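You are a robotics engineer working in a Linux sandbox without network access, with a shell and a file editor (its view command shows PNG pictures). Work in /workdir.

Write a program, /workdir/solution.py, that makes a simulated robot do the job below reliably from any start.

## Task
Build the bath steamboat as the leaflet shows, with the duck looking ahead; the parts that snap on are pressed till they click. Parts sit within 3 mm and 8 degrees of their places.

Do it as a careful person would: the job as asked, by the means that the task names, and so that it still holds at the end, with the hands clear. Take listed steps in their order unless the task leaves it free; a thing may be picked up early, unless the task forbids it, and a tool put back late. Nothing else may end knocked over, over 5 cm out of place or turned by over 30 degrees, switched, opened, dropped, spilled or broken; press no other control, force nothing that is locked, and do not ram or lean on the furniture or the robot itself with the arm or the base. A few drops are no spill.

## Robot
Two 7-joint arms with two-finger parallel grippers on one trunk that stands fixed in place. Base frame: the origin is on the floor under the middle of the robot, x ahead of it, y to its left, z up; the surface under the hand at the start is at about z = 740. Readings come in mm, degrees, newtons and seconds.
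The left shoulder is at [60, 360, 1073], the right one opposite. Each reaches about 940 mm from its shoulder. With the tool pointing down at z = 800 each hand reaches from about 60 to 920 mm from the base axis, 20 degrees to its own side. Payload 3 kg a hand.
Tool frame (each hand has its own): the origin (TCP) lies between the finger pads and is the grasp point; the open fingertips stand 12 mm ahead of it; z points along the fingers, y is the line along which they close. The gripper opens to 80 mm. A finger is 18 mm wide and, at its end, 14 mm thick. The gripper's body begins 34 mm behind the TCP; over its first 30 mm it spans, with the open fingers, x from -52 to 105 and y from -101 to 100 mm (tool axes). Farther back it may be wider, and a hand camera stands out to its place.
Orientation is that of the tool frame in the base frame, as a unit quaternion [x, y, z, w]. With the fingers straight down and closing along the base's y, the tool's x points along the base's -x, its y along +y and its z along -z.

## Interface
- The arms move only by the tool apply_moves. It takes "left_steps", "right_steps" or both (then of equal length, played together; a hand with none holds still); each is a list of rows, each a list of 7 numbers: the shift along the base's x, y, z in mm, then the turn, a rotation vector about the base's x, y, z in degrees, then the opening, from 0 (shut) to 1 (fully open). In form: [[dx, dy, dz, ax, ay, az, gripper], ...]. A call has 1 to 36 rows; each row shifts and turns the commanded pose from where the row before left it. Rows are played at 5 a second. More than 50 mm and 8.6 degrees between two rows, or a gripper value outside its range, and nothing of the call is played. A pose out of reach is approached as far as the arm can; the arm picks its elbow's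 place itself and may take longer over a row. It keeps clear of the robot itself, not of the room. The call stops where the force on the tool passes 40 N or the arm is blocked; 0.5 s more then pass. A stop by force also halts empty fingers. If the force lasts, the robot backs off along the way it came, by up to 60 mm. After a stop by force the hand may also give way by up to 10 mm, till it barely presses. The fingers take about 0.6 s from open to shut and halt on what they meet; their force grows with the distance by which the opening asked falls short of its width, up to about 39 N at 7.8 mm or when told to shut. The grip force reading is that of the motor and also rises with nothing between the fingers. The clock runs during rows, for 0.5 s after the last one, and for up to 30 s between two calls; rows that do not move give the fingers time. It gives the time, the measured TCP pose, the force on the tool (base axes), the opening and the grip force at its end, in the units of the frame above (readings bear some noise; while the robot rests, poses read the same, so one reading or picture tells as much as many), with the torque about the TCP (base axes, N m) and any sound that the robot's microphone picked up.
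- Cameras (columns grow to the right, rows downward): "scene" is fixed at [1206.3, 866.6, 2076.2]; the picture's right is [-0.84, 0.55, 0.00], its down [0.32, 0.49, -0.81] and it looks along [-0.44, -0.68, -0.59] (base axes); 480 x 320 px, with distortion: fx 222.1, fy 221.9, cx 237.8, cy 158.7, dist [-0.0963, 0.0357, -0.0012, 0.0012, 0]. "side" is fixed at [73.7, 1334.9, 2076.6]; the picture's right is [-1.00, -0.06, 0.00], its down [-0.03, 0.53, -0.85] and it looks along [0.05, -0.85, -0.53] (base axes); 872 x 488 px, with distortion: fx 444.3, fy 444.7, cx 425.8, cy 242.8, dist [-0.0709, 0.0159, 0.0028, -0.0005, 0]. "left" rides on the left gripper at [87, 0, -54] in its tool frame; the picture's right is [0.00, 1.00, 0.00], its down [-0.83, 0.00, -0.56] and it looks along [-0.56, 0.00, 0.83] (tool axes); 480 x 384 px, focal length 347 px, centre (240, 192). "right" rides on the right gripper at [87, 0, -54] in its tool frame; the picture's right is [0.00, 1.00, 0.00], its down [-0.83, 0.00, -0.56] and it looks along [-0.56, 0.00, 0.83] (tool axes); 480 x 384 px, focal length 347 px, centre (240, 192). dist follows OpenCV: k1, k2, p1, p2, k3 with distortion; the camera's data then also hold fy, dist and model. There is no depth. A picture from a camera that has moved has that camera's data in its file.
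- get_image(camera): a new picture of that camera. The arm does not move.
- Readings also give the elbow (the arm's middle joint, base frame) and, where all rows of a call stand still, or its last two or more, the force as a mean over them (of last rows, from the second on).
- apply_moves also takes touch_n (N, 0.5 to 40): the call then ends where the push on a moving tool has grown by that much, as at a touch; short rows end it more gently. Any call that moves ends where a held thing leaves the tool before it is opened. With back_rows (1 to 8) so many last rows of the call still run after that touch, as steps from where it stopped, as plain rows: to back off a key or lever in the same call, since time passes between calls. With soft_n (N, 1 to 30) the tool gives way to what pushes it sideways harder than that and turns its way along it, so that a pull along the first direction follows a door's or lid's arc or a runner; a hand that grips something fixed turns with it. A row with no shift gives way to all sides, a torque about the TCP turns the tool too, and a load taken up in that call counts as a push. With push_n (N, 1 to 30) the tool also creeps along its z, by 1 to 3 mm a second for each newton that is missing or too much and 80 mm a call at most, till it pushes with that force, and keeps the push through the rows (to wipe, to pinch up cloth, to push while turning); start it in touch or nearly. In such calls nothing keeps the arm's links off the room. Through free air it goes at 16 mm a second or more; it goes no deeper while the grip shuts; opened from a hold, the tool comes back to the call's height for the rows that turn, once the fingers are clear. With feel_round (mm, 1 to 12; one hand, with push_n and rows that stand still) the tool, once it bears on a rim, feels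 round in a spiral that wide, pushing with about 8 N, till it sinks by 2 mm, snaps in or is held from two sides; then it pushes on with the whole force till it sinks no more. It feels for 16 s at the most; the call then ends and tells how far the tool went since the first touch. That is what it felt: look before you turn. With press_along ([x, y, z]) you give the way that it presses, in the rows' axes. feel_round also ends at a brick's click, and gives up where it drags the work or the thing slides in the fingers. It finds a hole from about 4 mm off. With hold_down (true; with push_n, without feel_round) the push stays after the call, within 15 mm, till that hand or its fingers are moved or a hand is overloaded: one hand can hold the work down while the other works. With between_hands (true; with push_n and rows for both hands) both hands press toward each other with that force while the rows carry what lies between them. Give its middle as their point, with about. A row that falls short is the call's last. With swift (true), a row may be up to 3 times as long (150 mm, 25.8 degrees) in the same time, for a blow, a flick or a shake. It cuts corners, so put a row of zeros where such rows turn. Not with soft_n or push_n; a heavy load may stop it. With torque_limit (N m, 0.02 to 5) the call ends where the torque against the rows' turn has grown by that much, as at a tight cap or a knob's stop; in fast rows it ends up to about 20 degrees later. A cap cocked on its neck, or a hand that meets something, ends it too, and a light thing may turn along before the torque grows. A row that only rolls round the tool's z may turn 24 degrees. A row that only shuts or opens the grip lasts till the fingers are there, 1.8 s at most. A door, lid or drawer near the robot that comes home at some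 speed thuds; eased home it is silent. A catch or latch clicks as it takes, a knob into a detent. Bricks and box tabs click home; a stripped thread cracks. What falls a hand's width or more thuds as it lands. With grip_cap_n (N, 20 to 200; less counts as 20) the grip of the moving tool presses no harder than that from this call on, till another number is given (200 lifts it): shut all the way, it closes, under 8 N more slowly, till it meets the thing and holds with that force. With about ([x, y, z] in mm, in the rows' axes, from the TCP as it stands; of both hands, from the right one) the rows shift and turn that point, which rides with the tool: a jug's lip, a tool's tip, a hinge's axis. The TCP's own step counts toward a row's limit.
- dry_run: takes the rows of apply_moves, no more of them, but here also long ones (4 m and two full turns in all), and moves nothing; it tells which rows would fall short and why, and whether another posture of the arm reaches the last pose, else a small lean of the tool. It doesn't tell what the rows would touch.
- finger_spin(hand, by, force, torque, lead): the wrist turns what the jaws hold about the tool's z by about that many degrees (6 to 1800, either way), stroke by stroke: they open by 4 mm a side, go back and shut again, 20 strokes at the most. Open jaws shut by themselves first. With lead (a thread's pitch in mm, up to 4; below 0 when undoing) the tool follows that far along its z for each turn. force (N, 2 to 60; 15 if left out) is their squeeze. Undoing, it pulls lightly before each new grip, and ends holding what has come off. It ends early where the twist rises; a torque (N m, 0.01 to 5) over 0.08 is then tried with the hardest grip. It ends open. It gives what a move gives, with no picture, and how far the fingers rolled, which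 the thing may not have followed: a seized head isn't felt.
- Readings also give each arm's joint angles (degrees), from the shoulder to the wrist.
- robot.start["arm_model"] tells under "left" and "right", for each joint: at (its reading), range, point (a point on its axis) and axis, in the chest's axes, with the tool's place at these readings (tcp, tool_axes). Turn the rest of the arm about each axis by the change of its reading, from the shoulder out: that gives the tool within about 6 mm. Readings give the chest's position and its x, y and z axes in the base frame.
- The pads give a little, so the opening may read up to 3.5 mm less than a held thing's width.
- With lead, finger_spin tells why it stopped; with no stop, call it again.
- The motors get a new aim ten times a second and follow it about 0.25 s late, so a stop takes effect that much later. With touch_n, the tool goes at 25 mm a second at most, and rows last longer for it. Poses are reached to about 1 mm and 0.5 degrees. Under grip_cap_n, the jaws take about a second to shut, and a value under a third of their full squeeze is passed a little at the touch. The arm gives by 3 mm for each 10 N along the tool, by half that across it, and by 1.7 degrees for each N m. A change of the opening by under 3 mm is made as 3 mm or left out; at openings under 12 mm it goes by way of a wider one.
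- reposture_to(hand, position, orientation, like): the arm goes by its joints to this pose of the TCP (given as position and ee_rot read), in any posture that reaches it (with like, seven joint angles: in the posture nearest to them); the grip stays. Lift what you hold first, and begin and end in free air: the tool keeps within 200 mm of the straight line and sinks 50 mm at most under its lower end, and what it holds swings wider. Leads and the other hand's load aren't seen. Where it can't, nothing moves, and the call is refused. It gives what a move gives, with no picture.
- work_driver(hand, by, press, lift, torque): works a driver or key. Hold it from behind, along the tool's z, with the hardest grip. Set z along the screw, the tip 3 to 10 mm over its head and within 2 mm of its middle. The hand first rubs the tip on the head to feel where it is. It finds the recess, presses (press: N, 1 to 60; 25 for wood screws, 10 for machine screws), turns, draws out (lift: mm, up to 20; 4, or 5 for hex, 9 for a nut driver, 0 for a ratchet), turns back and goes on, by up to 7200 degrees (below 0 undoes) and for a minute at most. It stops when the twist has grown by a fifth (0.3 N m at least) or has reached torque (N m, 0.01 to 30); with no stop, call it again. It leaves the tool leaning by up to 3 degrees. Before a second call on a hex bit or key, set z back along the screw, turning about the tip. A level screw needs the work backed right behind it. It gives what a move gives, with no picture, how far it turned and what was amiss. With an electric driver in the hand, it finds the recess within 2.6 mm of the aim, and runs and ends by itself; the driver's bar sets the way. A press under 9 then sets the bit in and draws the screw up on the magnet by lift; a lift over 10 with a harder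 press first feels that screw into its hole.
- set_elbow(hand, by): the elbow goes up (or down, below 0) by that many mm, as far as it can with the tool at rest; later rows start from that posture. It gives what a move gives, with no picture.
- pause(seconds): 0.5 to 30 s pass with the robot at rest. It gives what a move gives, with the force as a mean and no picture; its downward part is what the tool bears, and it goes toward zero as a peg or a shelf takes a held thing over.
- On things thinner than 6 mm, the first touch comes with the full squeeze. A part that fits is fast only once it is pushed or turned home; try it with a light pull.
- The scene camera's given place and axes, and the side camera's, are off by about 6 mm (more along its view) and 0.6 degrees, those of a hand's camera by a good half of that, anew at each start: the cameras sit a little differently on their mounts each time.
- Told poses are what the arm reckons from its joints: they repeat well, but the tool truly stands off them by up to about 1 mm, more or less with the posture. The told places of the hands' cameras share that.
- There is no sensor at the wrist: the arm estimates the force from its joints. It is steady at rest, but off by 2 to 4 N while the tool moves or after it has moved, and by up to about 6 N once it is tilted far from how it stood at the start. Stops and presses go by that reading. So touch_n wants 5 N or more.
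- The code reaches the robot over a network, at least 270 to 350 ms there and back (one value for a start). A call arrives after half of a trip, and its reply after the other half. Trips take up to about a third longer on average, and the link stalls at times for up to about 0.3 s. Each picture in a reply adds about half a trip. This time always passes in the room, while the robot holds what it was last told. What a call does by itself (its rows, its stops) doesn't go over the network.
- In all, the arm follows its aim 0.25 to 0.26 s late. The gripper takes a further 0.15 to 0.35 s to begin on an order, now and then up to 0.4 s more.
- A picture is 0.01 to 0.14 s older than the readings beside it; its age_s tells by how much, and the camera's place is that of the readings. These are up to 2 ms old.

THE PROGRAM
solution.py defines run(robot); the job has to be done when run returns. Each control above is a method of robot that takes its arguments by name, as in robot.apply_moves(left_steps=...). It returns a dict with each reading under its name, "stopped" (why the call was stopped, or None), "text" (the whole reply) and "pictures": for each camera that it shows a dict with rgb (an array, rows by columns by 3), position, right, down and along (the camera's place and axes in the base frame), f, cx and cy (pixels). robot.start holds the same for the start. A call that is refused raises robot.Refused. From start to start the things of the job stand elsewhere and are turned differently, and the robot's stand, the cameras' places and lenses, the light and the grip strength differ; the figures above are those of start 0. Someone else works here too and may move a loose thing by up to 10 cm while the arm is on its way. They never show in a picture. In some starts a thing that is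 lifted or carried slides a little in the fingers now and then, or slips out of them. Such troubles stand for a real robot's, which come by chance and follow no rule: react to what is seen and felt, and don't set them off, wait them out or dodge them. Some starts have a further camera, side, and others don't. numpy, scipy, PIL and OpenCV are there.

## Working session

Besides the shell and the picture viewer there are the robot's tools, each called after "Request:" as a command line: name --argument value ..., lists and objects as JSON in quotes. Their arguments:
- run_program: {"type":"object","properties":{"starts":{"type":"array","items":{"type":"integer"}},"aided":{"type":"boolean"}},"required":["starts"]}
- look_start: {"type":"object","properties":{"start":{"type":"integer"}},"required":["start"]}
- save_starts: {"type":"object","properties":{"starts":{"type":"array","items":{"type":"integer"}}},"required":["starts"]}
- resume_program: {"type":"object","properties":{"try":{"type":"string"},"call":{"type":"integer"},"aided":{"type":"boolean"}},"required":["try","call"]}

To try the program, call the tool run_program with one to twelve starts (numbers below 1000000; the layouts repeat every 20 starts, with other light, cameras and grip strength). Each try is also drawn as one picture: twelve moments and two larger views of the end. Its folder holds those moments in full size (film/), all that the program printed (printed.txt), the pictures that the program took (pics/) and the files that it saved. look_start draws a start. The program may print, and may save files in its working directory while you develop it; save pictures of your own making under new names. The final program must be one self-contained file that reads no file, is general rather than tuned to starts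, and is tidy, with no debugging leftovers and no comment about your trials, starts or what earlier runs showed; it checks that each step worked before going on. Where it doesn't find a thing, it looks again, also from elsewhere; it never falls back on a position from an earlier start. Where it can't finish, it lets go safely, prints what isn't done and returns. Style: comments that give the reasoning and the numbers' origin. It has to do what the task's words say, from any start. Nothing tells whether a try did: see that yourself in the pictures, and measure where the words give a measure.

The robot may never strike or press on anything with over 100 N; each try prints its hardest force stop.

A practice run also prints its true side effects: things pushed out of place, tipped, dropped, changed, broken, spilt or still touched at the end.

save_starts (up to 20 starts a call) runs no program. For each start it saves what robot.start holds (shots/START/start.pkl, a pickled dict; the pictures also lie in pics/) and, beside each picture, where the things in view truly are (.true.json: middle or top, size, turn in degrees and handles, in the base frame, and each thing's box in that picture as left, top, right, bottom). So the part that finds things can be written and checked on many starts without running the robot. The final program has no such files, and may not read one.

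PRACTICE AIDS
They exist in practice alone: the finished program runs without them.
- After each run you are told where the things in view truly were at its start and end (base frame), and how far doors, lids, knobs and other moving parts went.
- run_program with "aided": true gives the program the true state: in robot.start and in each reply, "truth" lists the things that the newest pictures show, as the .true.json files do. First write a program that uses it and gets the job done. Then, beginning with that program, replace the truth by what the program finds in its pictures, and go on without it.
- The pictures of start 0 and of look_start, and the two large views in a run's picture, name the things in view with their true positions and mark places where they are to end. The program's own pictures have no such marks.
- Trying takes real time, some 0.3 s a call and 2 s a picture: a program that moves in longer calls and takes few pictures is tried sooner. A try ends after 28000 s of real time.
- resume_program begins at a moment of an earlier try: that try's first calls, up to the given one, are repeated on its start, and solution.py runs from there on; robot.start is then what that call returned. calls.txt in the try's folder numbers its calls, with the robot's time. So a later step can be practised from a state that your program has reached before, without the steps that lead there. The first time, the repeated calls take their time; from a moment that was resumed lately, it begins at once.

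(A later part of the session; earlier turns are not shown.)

Request:
run_program --starts '[0,1,2,3,5,6,7,8,9,10]' --aided true

```text
start 0: the program ran to its end; ended at 104 s after 43 calls; force stops 0; side effects: none; picture: runs/009_start0/film.png
truly, at the start (base frame, mm): boat hull middle [740.0, -13.0, 760.0], turned 79.0 degrees; ballast bar middle [710.0, 370.0, 752.0], turned -90.0 degrees; clockwork motor middle [710.0, 285.0, 767.0], turned -90.0 degrees; paddle wheel middle [780.0, 374.0, 770.0], turned -90.0 degrees; flag mast middle [854.0, -368.0, 750.0], turned 14.0 degrees; life ring middle [740.0, -267.0, 749.0], turned 9.0 degrees; wing winder middle [598.0, 97.0, 746.0], turned -55.0 degrees; boat deck middle [637.0, 302.0, 759.0], turned -90.0 degrees; boat cabin middle [790.0, 227.0, 764.0], turned -76.0 degrees; smokestack middle [846.0, -130.0, 749.0], turned -148.0 degrees; smokestack middle [838.0, -204.0, 753.0], turned -6.0 degrees; wheelhouse middle [554.0, -249.0, 754.0], turned 16.0 degrees; wheelhouse roof middle [752.0, -348.0, 756.0], turned 127.0 degrees; duck captain middle [679.0, -297.0, 756.0], turned -46.0 degrees; boat tray middle [715.0, -285.0, 749.0], turned -90.0 degrees; boat fittings tray middle [715.0, 305.0, 746.0], turned -90.0 degrees
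truly, at the end (base frame, mm): boat hull middle [740.0, -13.0, 760.0], turned 79.0 degrees; ballast bar middle [710.0, 370.0, 752.0], turned -90.0 degrees; clockwork motor middle [710.0, 285.0, 767.0], turned -90.0 degrees; paddle wheel middle [780.0, 374.0, 770.0], turned -90.0 degrees; flag mast middle [854.0, -368.0, 750.0], turned 14.0 degrees; life ring middle [740.0, -267.0, 749.0], turned 9.0 degrees; wing winder middle [598.0, 97.0, 746.0], turned -55.0 degrees; boat deck middle [637.0, 302.0, 759.0], turned -90.0 degrees; boat cabin middle [790.0, 227.0, 764.0], turned -76.0 degrees; smokestack middle [846.0, -130.0, 749.0], turned -148.0 degrees; smokestack middle [838.0, -204.0, 753.0], turned -6.0 degrees; wheelhouse middle [554.0, -249.0, 754.0], turned 16.0 degrees; wheelhouse roof middle [752.0, -348.0, 756.0], turned 127.0 degrees; duck captain middle [679.0, -297.0, 756.0], turned -46.0 degrees

start 1: the program ran to its end; ended at 103 s after 43 calls; force stops 0; side effects: none; picture: runs/009_start1/film.png
truly, at the start (base frame, mm): boat hull middle [689.0, -70.0, 760.0], turned -4.0 degrees; ballast bar middle [706.0, 377.0, 752.0], turned -92.0 degrees; clockwork motor middle [754.0, 265.0, 767.0], turned -35.0 degrees; paddle wheel middle [776.0, 380.0, 770.0], turned -92.0 degrees; flag mast middle [855.0, -391.0, 751.0], turned 12.0 degrees; life ring middle [606.0, -254.0, 749.0], turned -139.0 degrees; wing winder middle [606.0, 157.0, 746.0], turned 81.0 degrees; boat deck middle [626.0, 331.0, 759.0], turned -103.0 degrees; boat cabin middle [877.0, 312.0, 760.0], turned 94.0 degrees; smokestack middle [830.0, -210.0, 753.0], turned 103.0 degrees; smokestack middle [865.0, -288.0, 749.0], turned 90.0 degrees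; wheelhouse middle [747.0, -254.0, 758.0], turned 65.0 degrees; wheelhouse roof middle [759.0, -365.0, 756.0], turned 169.0 degrees; duck captain middle [728.0, -440.0, 752.0], turned -173.0 degrees; boat tray middle [715.0, -285.0, 749.0], turned -90.0 degrees; boat fittings tray middle [709.0, 312.0, 746.0], turned -92.0 degrees
truly, at the end (base frame, mm): boat hull middle [689.0, -70.0, 760.0], turned -4.0 degrees; ballast bar middle [706.0, 377.0, 752.0], turned -92.0 degrees; clockwork motor middle [754.0, 265.0, 767.0], turned -35.0 degrees; paddle wheel middle [776.0, 380.0, 770.0], turned -92.0 degrees; flag mast middle [855.0, -391.0, 751.0], turned 12.0 degrees; life ring middle [606.0, -254.0, 749.0], turned -139.0 degrees; wing winder middle [606.0, 157.0, 746.0], turned 81.0 degrees; boat deck middle [626.0, 331.0, 759.0], turned -103.0 degrees; boat cabin middle [877.0, 312.0, 760.0], turned 94.0 degrees; smokestack middle [830.0, -210.0, 753.0], turned 103.0 degrees; smokestack middle [865.0, -288.0, 749.0], turned 90.0 degrees; wheelhouse middle [747.0, -254.0, 758.0], turned 65.0 degrees; wheelhouse roof middle [759.0, -365.0, 756.0], turned 169.0 degrees; duck captain middle [728.0, -440.0, 752.0], turned -173.0 degrees

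start 2: the program ran to its end; ended at 102 s after 43 calls; force stops 0; side effects: none; picture: runs/009_start2/film.png
truly, at the start (base frame, mm): boat hull middle [711.0, 51.0, 760.0], turned 10.0 degrees; ballast bar middle [549.0, 334.0, 748.0], turned 22.0 degrees; clockwork motor middle [710.0, 285.0, 767.0], turned -90.0 degrees; paddle wheel middle [780.0, 374.0, 770.0], turned -90.0 degrees; flag mast middle [826.0, -353.0, 749.0], turned -155.0 degrees; life ring middle [679.0, -244.0, 749.0], turned -131.0 degrees; wing winder middle [679.0, 204.0, 750.0], turned 75.0 degrees; boat deck middle [637.0, 302.0, 759.0], turned -90.0 degrees; boat cabin middle [776.0, 262.0, 764.0], turned 2.0 degrees; smokestack middle [913.0, -254.0, 749.0], turned 7.0 degrees; smokestack middle [822.0, -132.0, 749.0], turned 153.0 degrees; wheelhouse middle [769.0, -439.0, 754.0], turned 107.0 degrees; wheelhouse roof middle [716.0, -362.0, 756.0], turned -67.0 degrees; duck captain middle [634.0, -440.0, 752.0], turned -103.0 degrees; boat tray middle [715.0, -285.0, 749.0], turned -90.0 degrees; boat fittings tray middle [715.0, 305.0, 746.0], turned -90.0 degrees
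truly, at the end (base frame, mm): boat hull middle [711.0, 51.0, 760.0], turned 10.0 degrees; ballast bar middle [549.0, 334.0, 748.0], turned 22.0 degrees; clockwork motor middle [710.0, 285.0, 767.0], turned -90.0 degrees; paddle wheel middle [780.0, 374.0, 770.0], turned -90.0 degrees; flag mast middle [826.0, -353.0, 749.0], turned -155.0 degrees; life ring middle [679.0, -244.0, 749.0], turned -131.0 degrees; wing winder middle [679.0, 204.0, 750.0], turned 75.0 degrees; boat deck middle [637.0, 302.0, 759.0], turned -90.0 degrees; boat cabin middle [776.0, 262.0, 764.0], turned 2.0 degrees; smokestack middle [913.0, -254.0, 749.0], turned 7.0 degrees; smokestack middle [822.0, -132.0, 749.0], turned 153.0 degrees; wheelhouse middle [769.0, -439.0, 754.0], turned 107.0 degrees; wheelhouse roof middle [716.0, -362.0, 756.0], turned -67.0 degrees; duck captain middle [634.0, -440.0, 752.0], turned -103.0 degrees

start 3: the program ran to its end; ended at 103 s after 43 calls; force stops 0; side effects: none; picture: runs/009_start3/film.png
truly, at the start (base frame, mm): boat hull middle [769.0, -2.0, 760.0], turned -98.0 degrees; ballast bar middle [698.0, 405.0, 752.0], turned -144.0 degrees; clockwork motor middle [710.0, 285.0, 767.0], turned -90.0 degrees; paddle wheel middle [780.0, 374.0, 770.0], turned -90.0 degrees; flag mast middle [863.0, -330.0, 746.0], turned -87.0 degrees; life ring middle [783.0, -450.0, 745.0], turned -62.0 degrees; wing winder middle [720.0, 236.0, 750.0], turned -167.0 degrees; boat deck middle [637.0, 302.0, 759.0], turned -90.0 degrees; boat cabin middle [806.0, 224.0, 764.0], turned -21.0 degrees; smokestack middle [829.0, -210.0, 753.0], turned 179.0 degrees; smokestack middle [837.0, -282.0, 753.0], turned 2.0 degrees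; wheelhouse middle [773.0, -215.0, 758.0], turned 34.0 degrees; wheelhouse roof middle [562.0, -298.0, 754.0], turned 24.0 degrees; duck captain middle [700.0, -369.0, 756.0], turned 104.0 degrees; boat tray middle [715.0, -285.0, 749.0], turned -90.0 degrees; boat fittings tray middle [715.0, 305.0, 746.0], turned -90.0 degrees
truly, at the end (base frame, mm): boat hull middle [769.0, -2.0, 760.0], turned -98.0 degrees; ballast bar middle [698.0, 405.0, 752.0], turned -144.0 degrees; clockwork motor middle [710.0, 285.0, 767.0], turned -90.0 degrees; paddle wheel middle [780.0, 374.0, 770.0], turned -90.0 degrees; flag mast middle [863.0, -330.0, 746.0], turned -87.0 degrees; life ring middle [783.0, -450.0, 745.0], turned -62.0 degrees; wing winder middle [720.0, 236.0, 750.0], turned -167.0 degrees; boat deck middle [637.0, 302.0, 759.0], turned -90.0 degrees; boat cabin middle [806.0, 224.0, 764.0], turned -21.0 degrees; smokestack middle [829.0, -210.0, 753.0], turned 179.0 degrees; smokestack middle [837.0, -282.0, 753.0], turned 2.0 degrees; wheelhouse middle [773.0, -215.0, 758.0], turned 34.0 degrees; wheelhouse roof middle [562.0, -298.0, 754.0], turned 24.0 degrees; duck captain middle [700.0, -369.0, 756.0], turned 104.0 degrees

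start 5: the program ran to its end; ended at 100 s after 43 calls; force stops 0; side effects: none; picture: runs/009_start5/film.png
truly, at the start (base frame, mm): boat hull middle [703.0, -91.0, 760.0], turned -72.0 degrees; ballast bar middle [704.0, 267.0, 752.0], turned -90.0 degrees; clockwork motor middle [703.0, 182.0, 767.0], turned -90.0 degrees; paddle wheel middle [774.0, 271.0, 770.0], turned -90.0 degrees; life ring middle [604.0, -362.0, 749.0], turned 131.0 degrees; wing winder middle [703.0, 117.0, 758.0], turned -90.0 degrees; boat deck middle [630.0, 200.0, 759.0], turned -90.0 degrees; boat cabin middle [894.0, 199.0, 760.0], turned -103.0 degrees; smokestack middle [859.0, -294.0, 749.0], turned -93.0 degrees; smokestack middle [866.0, -356.0, 749.0], turned -116.0 degrees; wheelhouse middle [710.0, -314.0, 758.0], turned -94.0 degrees; wheelhouse roof middle [662.0, -401.0, 756.0], turned -50.0 degrees; duck captain middle [711.0, -474.0, 756.0], turned 28.0 degrees; boat fittings tray middle [708.0, 202.0, 746.0], turned -90.0 degrees; boat tray middle [706.0, -384.0, 749.0], turned -94.0 degrees
truly, at the end (base frame, mm): boat hull middle [703.0, -91.0, 760.0], turned -72.0 degrees; ballast bar middle [704.0, 267.0, 752.0], turned -90.0 degrees; clockwork motor middle [703.0, 182.0, 767.0], turned -90.0 degrees; paddle wheel middle [774.0, 271.0, 770.0], turned -90.0 degrees; flag mast middle [923.0, -481.0, 745.0], turned -34.0 degrees; life ring middle [604.0, -362.0, 749.0], turned 131.0 degrees; wing winder middle [703.0, 117.0, 758.0], turned -90.0 degrees; boat deck middle [630.0, 200.0, 759.0], turned -90.0 degrees; boat cabin middle [894.0, 199.0, 760.0], turned -103.0 degrees; smokestack middle [859.0, -294.0, 749.0], turned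 -93.0 degrees; smokestack middle [866.0, -356.0, 749.0], turned -116.0 degrees; wheelhouse middle [710.0, -314.0, 758.0], turned -94.0 degrees; wheelhouse roof middle [662.0, -401.0, 756.0], turned -50.0 degrees; duck captain middle [711.0, -474.0, 756.0], turned 28.0 degrees; boat tray middle [706.0, -384.0, 749.0], turned -94.0 degrees

start 6: the program ran to its end; ended at 102 s after 42 calls; force stops 0; side effects: none; picture: runs/009_start6/film.png
truly, at the start (base frame, mm): boat hull middle [696.0, -4.0, 760.0], turned -125.0 degrees; ballast bar middle [551.0, 363.0, 748.0], turned 14.0 degrees; clockwork motor middle [710.0, 285.0, 767.0], turned -90.0 degrees; paddle wheel middle [780.0, 374.0, 770.0], turned -90.0 degrees; flag mast middle [824.0, -340.0, 749.0], turned 2.0 degrees; life ring middle [665.0, -273.0, 749.0], turned -5.0 degrees; wing winder middle [594.0, 155.0, 746.0], turned 20.0 degrees; boat deck middle [637.0, 302.0, 759.0], turned -90.0 degrees; boat cabin middle [787.0, 292.0, 764.0], turned 144.0 degrees; smokestack middle [862.0, -134.0, 749.0], turned -69.0 degrees; smokestack middle [899.0, -237.0, 749.0], turned 14.0 degrees; wheelhouse middle [611.0, -274.0, 758.0], turned 95.0 degrees; wheelhouse roof middle [690.0, -368.0, 756.0], turned 106.0 degrees; duck captain middle [656.0, -447.0, 752.0], turned -89.0 degrees; boat fittings tray middle [716.0, 305.0, 746.0], turned -90.0 degrees; boat tray middle [715.0, -285.0, 749.0], turned -90.0 degrees
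truly, at the end (base frame, mm): boat hull middle [696.0, -4.0, 760.0], turned -125.0 degrees; ballast bar middle [551.0, 363.0, 748.0], turned 14.0 degrees; clockwork motor middle [710.0, 285.0, 767.0], turned -90.0 degrees; paddle wheel middle [780.0, 374.0, 770.0], turned -90.0 degrees; flag mast middle [824.0, -340.0, 749.0], turned 2.0 degrees; life ring middle [665.0, -273.0, 749.0], turned -5.0 degrees; wing winder middle [594.0, 155.0, 746.0], turned 20.0 degrees; boat deck middle [637.0, 302.0, 759.0], turned -90.0 degrees; boat cabin middle [787.0, 292.0, 764.0], turned 144.0 degrees; smokestack middle [862.0, -134.0, 749.0], turned -69.0 degrees; smokestack middle [899.0, -237.0, 749.0], turned 14.0 degrees; wheelhouse middle [611.0, -274.0, 758.0], turned 95.0 degrees; wheelhouse roof middle [690.0, -368.0, 756.0], turned 106.0 degrees; duck captain middle [656.0, -447.0, 752.0], turned -89.0 degrees

start 7: the program ran to its end; ended at 105 s after 43 calls; force stops 0; side effects: none; picture: runs/009_start7/film.png
truly, at the start (base frame, mm): boat hull middle [704.0, 136.0, 760.0], turned 29.0 degrees; ballast bar middle [551.0, 402.0, 748.0], turned 20.0 degrees; clockwork motor middle [708.0, 380.0, 767.0], turned -93.0 degrees; paddle wheel middle [782.0, 466.0, 770.0], turned -93.0 degrees; flag mast middle [918.0, -186.0, 745.0], turned 27.0 degrees; life ring middle [609.0, -124.0, 749.0], turned -161.0 degrees; wing winder middle [750.0, 286.0, 750.0], turned 1.0 degrees; boat deck middle [636.0, 400.0, 759.0], turned -93.0 degrees; boat cabin middle [783.0, 356.0, 764.0], turned -178.0 degrees; smokestack middle [786.0, -182.0, 753.0], turned 42.0 degrees; smokestack middle [829.0, -201.0, 753.0], turned 167.0 degrees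; wheelhouse middle [702.0, -127.0, 758.0], turned -52.0 degrees; wheelhouse roof middle [596.0, -199.0, 756.0], turned -176.0 degrees; duck captain middle [709.0, -274.0, 756.0], turned 96.0 degrees; boat tray middle [715.0, -185.0, 749.0], turned -90.0 degrees; boat fittings tray middle [714.0, 400.0, 746.0], turned -93.0 degrees
truly, at the end (base frame, mm): boat hull middle [704.0, 136.0, 760.0], turned 29.0 degrees; ballast bar middle [551.0, 402.0, 748.0], turned 20.0 degrees; clockwork motor middle [708.0, 380.0, 767.0], turned -93.0 degrees; paddle wheel middle [782.0, 466.0, 770.0], turned -93.0 degrees; flag mast middle [918.0, -186.0, 745.0], turned 27.0 degrees; life ring middle [609.0, -124.0, 749.0], turned -161.0 degrees; wing winder middle [750.0, 286.0, 750.0], turned 1.0 degrees; boat deck middle [636.0, 400.0, 759.0], turned -93.0 degrees; boat cabin middle [783.0, 356.0, 764.0], turned -178.0 degrees; smokestack middle [786.0, -182.0, 753.0], turned 42.0 degrees; smokestack middle [829.0, -201.0, 753.0], turned 167.0 degrees; wheelhouse middle [702.0, -127.0, 758.0], turned -52.0 degrees; wheelhouse roof middle [596.0, -199.0, 756.0], turned -176.0 degrees; duck captain middle [709.0, -274.0, 756.0], turned 96.0 degrees; boat fittings tray middle [714.0, 400.0, 746.0], turned -93.0 degrees

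start 8: the program ran to its end; ended at 102 s after 43 calls; force stops 0; side effects: none; picture: runs/009_start8/film.png
truly, at the start (base frame, mm): boat hull middle [718.0, -60.0, 760.0], turned -27.0 degrees; ballast bar middle [639.0, 351.0, 752.0], turned 174.0 degrees; clockwork motor middle [710.0, 235.0, 767.0], turned -90.0 degrees; paddle wheel middle [780.0, 324.0, 770.0], turned -90.0 degrees; flag mast middle [849.0, -356.0, 747.0], turned 164.0 degrees; life ring middle [601.0, -310.0, 749.0], turned 158.0 degrees; wing winder middle [725.0, 161.0, 750.0], turned 116.0 degrees; boat deck middle [637.0, 252.0, 759.0], turned -90.0 degrees; boat cabin middle [794.0, 247.0, 764.0], turned -23.0 degrees; smokestack middle [816.0, -220.0, 753.0], turned -92.0 degrees; smokestack middle [843.0, -183.0, 749.0], turned -14.0 degrees; wheelhouse middle [721.0, -302.0, 758.0], turned 6.0 degrees; wheelhouse roof middle [669.0, -439.0, 756.0], turned 136.0 degrees; duck captain middle [753.0, -430.0, 756.0], turned -19.0 degrees; boat tray middle [715.0, -335.0, 749.0], turned -90.0 degrees; boat fittings tray middle [715.0, 255.0, 746.0], turned -90.0 degrees
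truly, at the end (base frame, mm): boat hull middle [718.0, -60.0, 760.0], turned -27.0 degrees; ballast bar middle [639.0, 351.0, 752.0], turned 174.0 degrees; clockwork motor middle [710.0, 235.0, 767.0], turned -90.0 degrees; paddle wheel middle [780.0, 324.0, 770.0], turned -90.0 degrees; flag mast middle [849.0, -356.0, 747.0], turned 164.0 degrees; life ring middle [601.0, -310.0, 749.0], turned 158.0 degrees; wing winder middle [725.0, 161.0, 750.0], turned 116.0 degrees; boat deck middle [637.0, 252.0, 759.0], turned -90.0 degrees; boat cabin middle [794.0, 247.0, 764.0], turned -23.0 degrees; smokestack middle [816.0, -220.0, 753.0], turned -92.0 degrees; smokestack middle [843.0, -183.0, 749.0], turned -14.0 degrees; wheelhouse middle [721.0, -302.0, 758.0], turned 6.0 degrees; wheelhouse roof middle [669.0, -439.0, 756.0], turned 136.0 degrees; duck captain middle [753.0, -430.0, 756.0], turned -19.0 degrees

start 9: the program ran to its end; ended at 101 s after 42 calls; force stops 0; side effects: none; picture: runs/009_start9/film.png
truly, at the start (base frame, mm): boat hull middle [712.0, -83.0, 760.0], turned -158.0 degrees; ballast bar middle [709.0, 275.0, 752.0], turned -88.0 degrees; clockwork motor middle [711.0, 190.0, 767.0], turned -88.0 degrees; paddle wheel middle [778.0, 281.0, 770.0], turned -88.0 degrees; flag mast middle [815.0, -475.0, 749.0], turned -12.0 degrees; life ring middle [657.0, -328.0, 749.0], turned 13.0 degrees; wing winder middle [713.0, 125.0, 758.0], turned -88.0 degrees; boat deck middle [638.0, 204.0, 759.0], turned -88.0 degrees; boat cabin middle [784.0, 185.0, 764.0], turned 106.0 degrees; smokestack middle [823.0, -306.0, 753.0], turned -130.0 degrees; smokestack middle [873.0, -278.0, 749.0], turned 77.0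 degrees; wheelhouse middle [740.0, -338.0, 758.0], turned -2.0 degrees; wheelhouse roof middle [685.0, -419.0, 756.0], turned 172.0 degrees; duck captain middle [752.0, -392.0, 756.0], turned 103.0 degrees; boat fittings tray middle [716.0, 210.0, 746.0], turned -88.0 degrees; boat tray middle [715.0, -385.0, 749.0], turned -90.0 degrees
truly, at the end (base frame, mm): boat hull middle [712.0, -83.0, 760.0], turned -158.0 degrees; ballast bar middle [709.0, 275.0, 752.0], turned -88.0 degrees; clockwork motor middle [711.0, 190.0, 767.0], turned -88.0 degrees; paddle wheel middle [778.0, 281.0, 770.0], turned -88.0 degrees; flag mast middle [815.0, -475.0, 749.0], turned -12.0 degrees; life ring middle [657.0, -328.0, 749.0], turned 13.0 degrees; wing winder middle [713.0, 125.0, 758.0], turned -88.0 degrees; boat deck middle [638.0, 204.0, 759.0], turned -88.0 degrees; boat cabin middle [784.0, 185.0, 764.0], turned 106.0 degrees; smokestack middle [823.0, -306.0, 753.0], turned -130.0 degrees; smokestack middle [873.0, -278.0, 749.0], turned 77.0 degrees; wheelhouse middle [740.0, -338.0, 758.0], turned -2.0 degrees; wheelhouse roof middle [685.0, -419.0, 756.0], turned 172.0 degrees; duck captain middle [752.0, -392.0, 756.0], turned 103.0 degrees; boat tray middle [715.0, -385.0, 749.0], turned -90.0 degrees

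start 10: the program ran to its end; ended at 104 s after 43 calls; force stops 0; side effects: none; picture: runs/009_start10/film.png
truly, at the start (base frame, mm): boat hull middle [748.0, -30.0, 760.0], turned 156.0 degrees; ballast bar middle [760.0, 370.0, 752.0], turned -90.0 degrees; clockwork motor middle [760.0, 285.0, 767.0], turned -90.0 degrees; paddle wheel middle [830.0, 374.0, 770.0], turned -90.0 degrees; flag mast middle [859.0, -329.0, 749.0], turned 83.0 degrees; life ring middle [612.0, -279.0, 745.0], turned -99.0 degrees; wing winder middle [667.0, 151.0, 746.0], turned -132.0 degrees; boat deck middle [687.0, 302.0, 759.0], turned -90.0 degrees; boat cabin middle [840.0, 250.0, 764.0], turned -90.0 degrees; smokestack middle [934.0, -284.0, 749.0], turned -51.0 degrees; smokestack middle [880.0, -259.0, 753.0], turned 163.0 degrees; wheelhouse middle [777.0, -257.0, 758.0], turned 57.0 degrees; wheelhouse roof middle [669.0, -386.0, 756.0], turned -112.0 degrees; duck captain middle [741.0, -390.0, 756.0], turned 65.0 degrees; boat fittings tray middle [765.0, 305.0, 746.0], turned -90.0 degrees; boat tray middle [765.0, -285.0, 749.0], turned -90.0 degrees
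truly, at the end (base frame, mm): boat hull middle [748.0, -30.0, 760.0], turned 156.0 degrees; ballast bar middle [760.0, 370.0, 752.0], turned -90.0 degrees; clockwork motor middle [760.0, 285.0, 767.0], turned -90.0 degrees; paddle wheel middle [830.0, 374.0, 770.0], turned -90.0 degrees; flag mast middle [859.0, -329.0, 749.0], turned 83.0 degrees; life ring middle [612.0, -279.0, 745.0], turned -99.0 degrees; wing winder middle [667.0, 151.0, 746.0], turned -132.0 degrees; boat deck middle [687.0, 302.0, 759.0], turned -90.0 degrees; boat cabin middle [840.0, 250.0, 764.0], turned -90.0 degrees; smokestack middle [934.0, -284.0, 749.0], turned -51.0 degrees; smokestack middle [880.0, -259.0, 753.0], turned 163.0 degrees; wheelhouse middle [777.0, -257.0, 758.0], turned 57.0 degrees; wheelhouse roof middle [669.0, -386.0, 756.0], turned -112.0 degrees; duck captain middle [741.0, -390.0, 756.0], turned 65.0 degrees
```

Request:
run_program --starts '[11,12,13,14,15,16,17,18,19]' --aided true

```text
start 11: the program ran to its end; ended at 102 s after 42 calls; force stops 0; side effects: none; picture: runs/010_start11/film.png
truly, at the start (base frame, mm): boat hull middle [714.0, -119.0, 760.0], turned -171.0 degrees; ballast bar middle [710.0, 320.0, 752.0], turned -90.0 degrees; clockwork motor middle [710.0, 235.0, 767.0], turned -90.0 degrees; paddle wheel middle [780.0, 324.0, 770.0], turned -90.0 degrees; flag mast middle [869.0, -371.0, 745.0], turned -144.0 degrees; life ring middle [635.0, -265.0, 749.0], turned -90.0 degrees; wing winder middle [710.0, 170.0, 758.0], turned -90.0 degrees; boat deck middle [637.0, 252.0, 759.0], turned -90.0 degrees; boat cabin middle [805.0, 244.0, 764.0], turned 143.0 degrees; smokestack middle [788.0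, -228.0, 753.0], turned -93.0 degrees; smokestack middle [904.0, -280.0, 749.0], turned 112.0 degrees; wheelhouse middle [731.0, -268.0, 758.0], turned 67.0 degrees; wheelhouse roof middle [756.0, -500.0, 752.0], turned 137.0 degrees; duck captain middle [611.0, -447.0, 757.0], turned 38.0 degrees; boat fittings tray middle [715.0, 255.0, 746.0], turned -90.0 degrees; steamboat leaflet middle [1007.0, 70.0, 873.0], turned -92.0 degrees
truly, at the end (base frame, mm): boat hull middle [714.0, -119.0, 760.0], turned -171.0 degrees; ballast bar middle [710.0, 320.0, 752.0], turned -90.0 degrees; clockwork motor middle [710.0, 235.0, 767.0], turned -90.0 degrees; paddle wheel middle [780.0, 324.0, 770.0], turned -90.0 degrees; flag mast middle [869.0, -371.0, 745.0], turned -144.0 degrees; life ring middle [635.0, -265.0, 749.0], turned -90.0 degrees; wing winder middle [710.0, 170.0, 758.0], turned -90.0 degrees; boat deck middle [637.0, 252.0, 759.0], turned -90.0 degrees; boat cabin middle [805.0, 244.0, 764.0], turned 143.0 degrees; smokestack middle [788.0, -228.0, 753.0], turned -93.0 degrees; smokestack middle [904.0, -280.0, 749.0], turned 112.0 degrees; wheelhouse middle [731.0, -268.0, 758.0], turned 67.0 degrees; wheelhouse roof middle [756.0, -500.0, 752.0], turned 137.0 degrees; duck captain middle [611.0, -447.0, 757.0], turned 38.0 degrees

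start 12: the program ran to its end; ended at 103 s after 43 calls; force stops 0; side effects: none; picture: runs/010_start12/film.png
truly, at the start (base frame, mm): boat hull middle [734.0, 28.0, 760.0], turned 32.0 degrees; ballast bar middle [714.0, 420.0, 752.0], turned -90.0 degrees; clockwork motor middle [714.0, 335.0, 767.0], turned -90.0 degrees; paddle wheel middle [784.0, 424.0, 770.0], turned -90.0 degrees; flag mast middle [912.0, -309.0, 745.0], turned 177.0 degrees; life ring middle [642.0, -198.0, 749.0], turned -136.0 degrees; wing winder middle [714.0, 270.0, 758.0], turned -90.0 degrees; boat deck middle [641.0, 352.0, 759.0], turned -90.0 degrees; boat cabin middle [792.0, 268.0, 764.0], turned -106.0 degrees; smokestack middle [818.0, -150.0, 753.0], turned 1.0 degrees; smokestack middle [815.0, -224.0, 753.0], turned 167.0 degrees; wheelhouse middle [703.0, -167.0, 758.0], turned -91.0 degrees; wheelhouse roof middle [668.0, -271.0, 756.0], turned 43.0 degrees; duck captain middle [640.0, -384.0, 753.0], turned -141.0 degrees; boat tray middle [702.0, -237.0, 749.0], turned -91.0 degrees; boat fittings tray middle [719.0, 355.0, 746.0], turned -90.0 degrees
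truly, at the end (base frame, mm): boat hull middle [734.0, 28.0, 760.0], turned 32.0 degrees; ballast bar middle [714.0, 420.0, 752.0], turned -90.0 degrees; clockwork motor middle [714.0, 335.0, 767.0], turned -90.0 degrees; paddle wheel middle [784.0, 424.0, 770.0], turned -90.0 degrees; flag mast middle [912.0, -309.0, 745.0], turned 177.0 degrees; wing winder middle [714.0, 270.0, 758.0], turned -90.0 degrees; boat deck middle [641.0, 352.0, 759.0], turned -90.0 degrees; boat cabin middle [792.0, 268.0, 764.0], turned -106.0 degrees; smokestack middle [818.0, -150.0, 753.0], turned 1.0 degrees; smokestack middle [815.0, -224.0, 753.0], turned 167.0 degrees; wheelhouse middle [703.0, -167.0, 758.0], turned -91.0 degrees; wheelhouse roof middle [668.0, -271.0, 756.0], turned 43.0 degrees; duck captain middle [640.0, -384.0, 753.0], turned -141.0 degrees; boat fittings tray middle [719.0, 355.0, 746.0], turned -90.0 degrees

start 13: the program ran to its end; ended at 101 s after 43 calls; force stops 0; side effects: none; picture: runs/010_start13/film.png
truly, at the start (base frame, mm): boat hull middle [736.0, 6.0, 760.0], turned 155.0 degrees; ballast bar middle [868.0, 328.0, 748.0], turned -101.0 degrees; clockwork motor middle [712.0, 280.0, 767.0], turned -87.0 degrees; paddle wheel middle [778.0, 372.0, 770.0], turned -87.0 degrees; flag mast middle [855.0, -318.0, 749.0], turned 16.0 degrees; life ring middle [557.0, -213.0, 745.0], turned -135.0 degrees; wing winder middle [716.0, 215.0, 758.0], turned -87.0 degrees; boat deck middle [639.0, 293.0, 759.0], turned -87.0 degrees; boat cabin middle [789.0, 278.0, 764.0], turned 9.0 degrees; smokestack middle [822.0, -171.0, 753.0], turned 83.0 degrees; smokestack middle [880.0, -228.0, 749.0], turned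 172.0 degrees; wheelhouse middle [788.0, -306.0, 758.0], turned 56.0 degrees; wheelhouse roof middle [648.0, -396.0, 756.0], turned -77.0 degrees; duck captain middle [633.0, -303.0, 756.0], turned 70.0 degrees; boat tray middle [715.0, -285.0, 749.0], turned -90.0 degrees; boat fittings tray middle [716.0, 300.0, 746.0], turned -87.0 degrees
truly, at the end (base frame, mm): boat hull middle [736.0, 6.0, 760.0], turned 155.0 degrees; ballast bar middle [868.0, 328.0, 748.0], turned -101.0 degrees; clockwork motor middle [712.0, 280.0, 767.0], turned -87.0 degrees; paddle wheel middle [778.0, 372.0, 770.0], turned -87.0 degrees; flag mast middle [855.0, -318.0, 749.0], turned 16.0 degrees; life ring middle [557.0, -213.0, 745.0], turned -135.0 degrees; wing winder middle [716.0, 215.0, 758.0], turned -87.0 degrees; boat deck middle [639.0, 293.0, 759.0], turned -87.0 degrees; boat cabin middle [789.0, 278.0, 764.0], turned 9.0 degrees; smokestack middle [822.0, -171.0, 753.0], turned 82.0 degrees; smokestack middle [880.0, -228.0, 749.0], turned 172.0 degrees; wheelhouse middle [697.0, -347.0, 758.0], turned 57.0 degrees; wheelhouse roof middle [648.0, -396.0, 756.0], turned -77.0 degrees; duck captain middle [633.0, -303.0, 756.0], turned 70.0 degrees

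start 14: the program ran to its end; ended at 101 s after 43 calls; force stops 0; side effects: none; picture: runs/010_start14/film.png
truly, at the start (base frame, mm): boat hull middle [686.0, -35.0, 760.0], turned 150.0 degrees; ballast bar middle [542.0, 249.0, 748.0], turned -138.0 degrees; clockwork motor middle [710.0, 235.0, 767.0], turned -90.0 degrees; paddle wheel middle [780.0, 324.0, 770.0], turned -90.0 degrees; flag mast middle [833.0, -432.0, 753.0], turned 170.0 degrees; life ring middle [669.0, -285.0, 749.0], turned -138.0 degrees; wing winder middle [613.0, 149.0, 750.0], turned 42.0 degrees; boat deck middle [637.0, 252.0, 759.0], turned -90.0 degrees; boat cabin middle [790.0, 200.0, 764.0], turned -90.0 degrees; smokestack middle [866.0, -313.0, 749.0], turned 84.0 degrees; smokestack middle [825.0, -244.0, 753.0], turned -12.0 degrees; wheelhouse middle [773.0, -425.0, 758.0], turned -152.0 degrees; wheelhouse roof middle [742.0, -343.0, 756.0], turned -137.0 degrees; duck captain middle [606.0, -387.0, 756.0], turned 113.0 degrees; boat tray middle [715.0, -335.0, 749.0], turned -90.0 degrees; boat fittings tray middle [715.0, 255.0, 746.0], turned -90.0 degrees
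truly, at the end (base frame, mm): boat hull middle [686.0, -35.0, 760.0], turned 150.0 degrees; ballast bar middle [542.0, 249.0, 748.0], turned -138.0 degrees; clockwork motor middle [710.0, 235.0, 767.0], turned -90.0 degrees; paddle wheel middle [780.0, 324.0, 770.0], turned -90.0 degrees; flag mast middle [833.0, -432.0, 753.0], turned 170.0 degrees; life ring middle [669.0, -285.0, 749.0], turned -138.0 degrees; wing winder middle [613.0, 149.0, 750.0], turned 42.0 degrees; boat deck middle [637.0, 252.0, 759.0], turned -90.0 degrees; boat cabin middle [790.0, 200.0, 764.0], turned -90.0 degrees; smokestack middle [866.0, -313.0, 749.0], turned 84.0 degrees; smokestack middle [825.0, -244.0, 753.0], turned -12.0 degrees; wheelhouse middle [773.0, -425.0, 758.0], turned -152.0 degrees; wheelhouse roof middle [742.0, -343.0, 756.0], turned -137.0 degrees; duck captain middle [606.0, -387.0, 756.0], turned 113.0 degrees

start 15: the program ran to its end; ended at 100 s after 42 calls; force stops 0; side effects: none; picture: runs/010_start15/film.png
truly, at the start (base frame, mm): boat hull middle [685.0, 55.0, 760.0], turned 112.0 degrees; ballast bar middle [679.0, 462.0, 752.0], turned 158.0 degrees; clockwork motor middle [711.0, 324.0, 767.0], turned -6.0 degrees; paddle wheel middle [780.0, 425.0, 770.0], turned -90.0 degrees; flag mast middle [812.0, -295.0, 749.0], turned 42.0 degrees; life ring middle [631.0, -182.0, 749.0], turned -9.0 degrees; wing winder middle [546.0, 261.0, 746.0], turned -112.0 degrees; boat deck middle [637.0, 352.0, 759.0], turned -90.0 degrees; boat cabin middle [790.0, 300.0, 764.0], turned -90.0 degrees; smokestack middle [908.0, -245.0, 749.0], turned -81.0 degrees; smokestack middle [822.0, -77.0, 749.0], turned 51.0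 degrees; wheelhouse middle [722.0, -217.0, 758.0], turned 7.0 degrees; wheelhouse roof middle [717.0, -279.0, 756.0], turned -98.0 degrees; duck captain middle [563.0, -283.0, 755.0], turned 74.0 degrees; boat fittings tray middle [715.0, 355.0, 746.0], turned -90.0 degrees; boat tray middle [715.0, -235.0, 749.0], turned -90.0 degrees
truly, at the end (base frame, mm): boat hull middle [685.0, 55.0, 760.0], turned 112.0 degrees; ballast bar middle [679.0, 462.0, 752.0], turned 158.0 degrees; clockwork motor middle [711.0, 324.0, 767.0], turned -6.0 degrees; paddle wheel middle [780.0, 425.0, 770.0], turned -90.0 degrees; flag mast middle [812.0, -295.0, 749.0], turned 42.0 degrees; life ring middle [631.0, -182.0, 749.0], turned -9.0 degrees; wing winder middle [546.0, 261.0, 746.0], turned -112.0 degrees; boat deck middle [637.0, 352.0, 759.0], turned -90.0 degrees; boat cabin middle [790.0, 300.0, 764.0], turned -90.0 degrees; smokestack middle [908.0, -245.0, 749.0], turned -81.0 degrees; smokestack middle [822.0, -77.0, 749.0], turned 51.0 degrees; wheelhouse middle [722.0, -217.0, 758.0], turned 7.0 degrees; wheelhouse roof middle [717.0, -279.0, 756.0], turned -98.0 degrees; duck captain middle [563.0, -283.0, 755.0], turned 74.0 degrees; boat fittings tray middle [715.0, 355.0, 746.0], turned -90.0 degrees

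start 16: the program ran to its end; ended at 101 s after 43 calls; force stops 0; side effects: none; picture: runs/010_start16/film.png
truly, at the start (base frame, mm): boat hull middle [706.0, -70.0, 760.0], turned -178.0 degrees; ballast bar middle [564.0, 272.0, 748.0], turned 79.0 degrees; clockwork motor middle [710.0, 185.0, 767.0], turned -90.0 degrees; paddle wheel middle [780.0, 274.0, 770.0], turned -90.0 degrees; flag mast middle [832.0, -426.0, 749.0], turned -164.0 degrees; life ring middle [635.0, -315.0, 749.0], turned -90.0 degrees; wing winder middle [777.0, 150.0, 750.0], turned -45.0 degrees; boat deck middle [637.0, 202.0, 759.0], turned -90.0 degrees; boat cabin middle [903.0, 200.0, 760.0], turned 115.0 degrees; smokestack middle [822.0, -287.0, 753.0], turned 153.0 degrees; smokestack middle [873.0, -352.0, 749.0], turned 89.0 degrees; wheelhouse middle [750.0, -349.0, 758.0], turned 74.0 degrees; wheelhouse roof middle [601.0, -492.0, 757.0], turned 73.0 degrees; duck captain middle [747.0, -559.0, 752.0], turned -14.0 degrees; boat fittings tray middle [715.0, 205.0, 746.0], turned -90.0 degrees; boat tray middle [715.0, -385.0, 749.0], turned -90.0 degrees
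truly, at the end (base frame, mm): boat hull middle [706.0, -70.0, 760.0], turned -178.0 degrees; ballast bar middle [564.0, 272.0, 748.0], turned 79.0 degrees; clockwork motor middle [710.0, 185.0, 767.0], turned -90.0 degrees; paddle wheel middle [780.0, 274.0, 770.0], turned -90.0 degrees; flag mast middle [832.0, -426.0, 749.0], turned -164.0 degrees; life ring middle [635.0, -315.0, 749.0], turned -90.0 degrees; wing winder middle [777.0, 150.0, 750.0], turned -45.0 degrees; boat deck middle [637.0, 202.0, 759.0], turned -90.0 degrees; boat cabin middle [903.0, 200.0, 760.0], turned 115.0 degrees; smokestack middle [822.0, -287.0, 753.0], turned 153.0 degrees; smokestack middle [873.0, -352.0, 749.0], turned 89.0 degrees; wheelhouse middle [750.0, -349.0, 758.0], turned 74.0 degrees; wheelhouse roof middle [601.0, -492.0, 757.0], turned 73.0 degrees; duck captain middle [747.0, -559.0, 752.0], turned -14.0 degrees; boat tray middle [715.0, -385.0, 749.0], turned -90.0 degrees

start 17: the program ran to its end; ended at 99 s after 43 calls; force stops 0; side effects: none; picture: runs/010_start17/film.png
truly, at the start (base frame, mm): boat hull middle [734.0, -40.0, 760.0], turned -8.0 degrees; ballast bar middle [710.0, 320.0, 752.0], turned -90.0 degrees; clockwork motor middle [728.0, 238.0, 767.0], turned -125.0 degrees; paddle wheel middle [780.0, 324.0, 770.0], turned -90.0 degrees; flag mast middle [861.0, -406.0, 751.0], turned -10.0 degrees; life ring middle [655.0, -302.0, 749.0], turned -162.0 degrees; wing winder middle [740.0, 181.0, 750.0], turned -103.0 degrees; boat deck middle [637.0, 252.0, 759.0], turned -90.0 degrees; boat cabin middle [805.0, 184.0, 764.0], turned -114.0 degrees; smokestack middle [825.0, -241.0, 753.0], turned 24.0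 degrees; smokestack middle [854.0, -174.0, 749.0], turned 83.0 degrees; wheelhouse middle [720.0, -298.0, 758.0], turned 39.0 degrees; wheelhouse roof middle [762.0, -416.0, 756.0], turned 167.0 degrees; duck captain middle [603.0, -448.0, 757.0], turned -111.0 degrees; boat tray middle [715.0, -335.0, 749.0], turned -90.0 degrees; boat fittings tray middle [715.0, 255.0, 746.0], turned -90.0 degrees
truly, at the end (base frame, mm): boat hull middle [734.0, -40.0, 760.0], turned -8.0 degrees; ballast bar middle [710.0, 320.0, 752.0], turned -90.0 degrees; clockwork motor middle [728.0, 238.0, 767.0], turned -125.0 degrees; paddle wheel middle [780.0, 324.0, 770.0], turned -90.0 degrees; flag mast middle [861.0, -406.0, 751.0], turned -10.0 degrees; life ring middle [655.0, -302.0, 749.0], turned -162.0 degrees; wing winder middle [740.0, 181.0, 750.0], turned -103.0 degrees; boat deck middle [637.0, 252.0, 759.0], turned -90.0 degrees; boat cabin middle [805.0, 184.0, 764.0], turned -114.0 degrees; smokestack middle [825.0, -241.0, 753.0], turned 24.0 degrees; smokestack middle [854.0, -174.0, 749.0], turned 83.0 degrees; wheelhouse middle [720.0, -298.0, 758.0], turned 39.0 degrees; wheelhouse roof middle [762.0, -416.0, 756.0], turned 167.0 degrees; duck captain middle [603.0, -448.0, 757.0], turned -111.0 degrees

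start 18: the program ran to its end; ended at 101 s after 43 calls; force stops 0; side effects: none; picture: runs/010_start18/film.png
truly, at the start (base frame, mm): boat hull middle [687.0, 17.0, 760.0], turned -60.0 degrees; ballast bar middle [710.0, 370.0, 752.0], turned -90.0 degrees; clockwork motor middle [710.0, 285.0, 767.0], turned -90.0 degrees; paddle wheel middle [780.0, 374.0, 770.0], turned -90.0 degrees; flag mast middle [865.0, -341.0, 745.0], turned -150.0 degrees; life ring middle [666.0, -213.0, 749.0], turned 175.0 degrees; wing winder middle [604.0, 211.0, 750.0], turned 162.0 degrees; boat deck middle [637.0, 302.0, 759.0], turned -90.0 degrees; boat cabin middle [790.0, 250.0, 764.0], turned -90.0 degrees; smokestack middle [827.0, -231.0, 753.0], turned -180.0 degrees; smokestack middle [786.0, -296.0, 753.0], turned 105.0 degrees; wheelhouse middle [727.0, -236.0, 758.0], turned -84.0 degrees; wheelhouse roof middle [698.0, -424.0, 754.0], turned -176.0 degrees; duck captain middle [603.0, -307.0, 756.0], turned -146.0 degrees; boat tray middle [715.0, -277.0, 749.0], turned -93.0 degrees; boat fittings tray middle [715.0, 305.0, 746.0], turned -90.0 degrees
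truly, at the end (base frame, mm): boat hull middle [687.0, 17.0, 760.0], turned -60.0 degrees; ballast bar middle [710.0, 370.0, 752.0], turned -90.0 degrees; clockwork motor middle [710.0, 285.0, 767.0], turned -90.0 degrees; paddle wheel middle [780.0, 374.0, 770.0], turned -90.0 degrees; flag mast middle [865.0, -341.0, 745.0], turned -150.0 degrees; life ring middle [666.0, -213.0, 749.0], turned 175.0 degrees; wing winder middle [604.0, 211.0, 750.0], turned 162.0 degrees; boat deck middle [637.0, 302.0, 759.0], turned -90.0 degrees; boat cabin middle [790.0, 250.0, 764.0], turned -90.0 degrees; smokestack middle [827.0, -231.0, 753.0], turned -180.0 degrees; smokestack middle [786.0, -296.0, 753.0], turned 105.0 degrees; wheelhouse middle [727.0, -236.0, 758.0], turned -84.0 degrees; wheelhouse roof middle [698.0, -424.0, 754.0], turned -176.0 degrees; duck captain middle [603.0, -307.0, 756.0], turned -146.0 degrees

start 19: the program ran to its end; ended at 104 s after 43 calls; force stops 0; side effects: none; picture: runs/010_start19/film.png
truly, at the start (base frame, mm): boat hull middle [691.0, -86.0, 760.0], turned 135.0 degrees; ballast bar middle [717.0, 275.0, 752.0], turned -95.0 degrees; clockwork motor middle [709.0, 191.0, 767.0], turned -95.0 degrees; paddle wheel middle [787.0, 273.0, 770.0], turned -95.0 degrees; flag mast middle [836.0, -481.0, 750.0], turned -167.0 degrees; life ring middle [676.0, -323.0, 749.0], turned -159.0 degrees; wing winder middle [599.0, 113.0, 750.0], turned -110.0 degrees; boat deck middle [638.0, 214.0, 759.0], turned -95.0 degrees; boat cabin middle [786.0, 149.0, 764.0], turned -95.0 degrees; smokestack middle [879.0, -384.0, 749.0], turned 117.0 degrees; smokestack middle [803.0, -293.0, 753.0], turned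 17.0 degrees; wheelhouse middle [749.0, -332.0, 758.0], turned -156.0 degrees; wheelhouse roof middle [671.0, -595.0, 752.0], turned -20.0 degrees; duck captain middle [625.0, -503.0, 758.0], turned -29.0 degrees; boat tray middle [715.0, -385.0, 749.0], turned -90.0 degrees; boat fittings tray middle [716.0, 210.0, 746.0], turned -95.0 degrees
truly, at the end (base frame, mm): boat hull middle [691.0, -86.0, 760.0], turned 135.0 degrees; ballast bar middle [717.0, 275.0, 752.0], turned -95.0 degrees; clockwork motor middle [709.0, 191.0, 767.0], turned -95.0 degrees; paddle wheel middle [787.0, 273.0, 770.0], turned -95.0 degrees; flag mast middle [836.0, -481.0, 750.0], turned -167.0 degrees; life ring middle [676.0, -323.0, 749.0], turned -159.0 degrees; wing winder middle [599.0, 113.0, 750.0], turned -110.0 degrees; boat deck middle [638.0, 214.0, 759.0], turned -95.0 degrees; boat cabin middle [786.0, 149.0, 764.0], turned -95.0 degrees; smokestack middle [879.0, -384.0, 749.0], turned 117.0 degrees; smokestack middle [803.0, -293.0, 753.0], turned 17.0 degrees; wheelhouse middle [749.0, -332.0, 758.0], turned -156.0 degrees; wheelhouse roof middle [671.0, -595.0, 752.0], turned -20.0 degrees; duck captain middle [625.0, -503.0, 758.0], turned -29.0 degrees; boat tray middle [715.0, -385.0, 749.0], turned -90.0 degrees
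```

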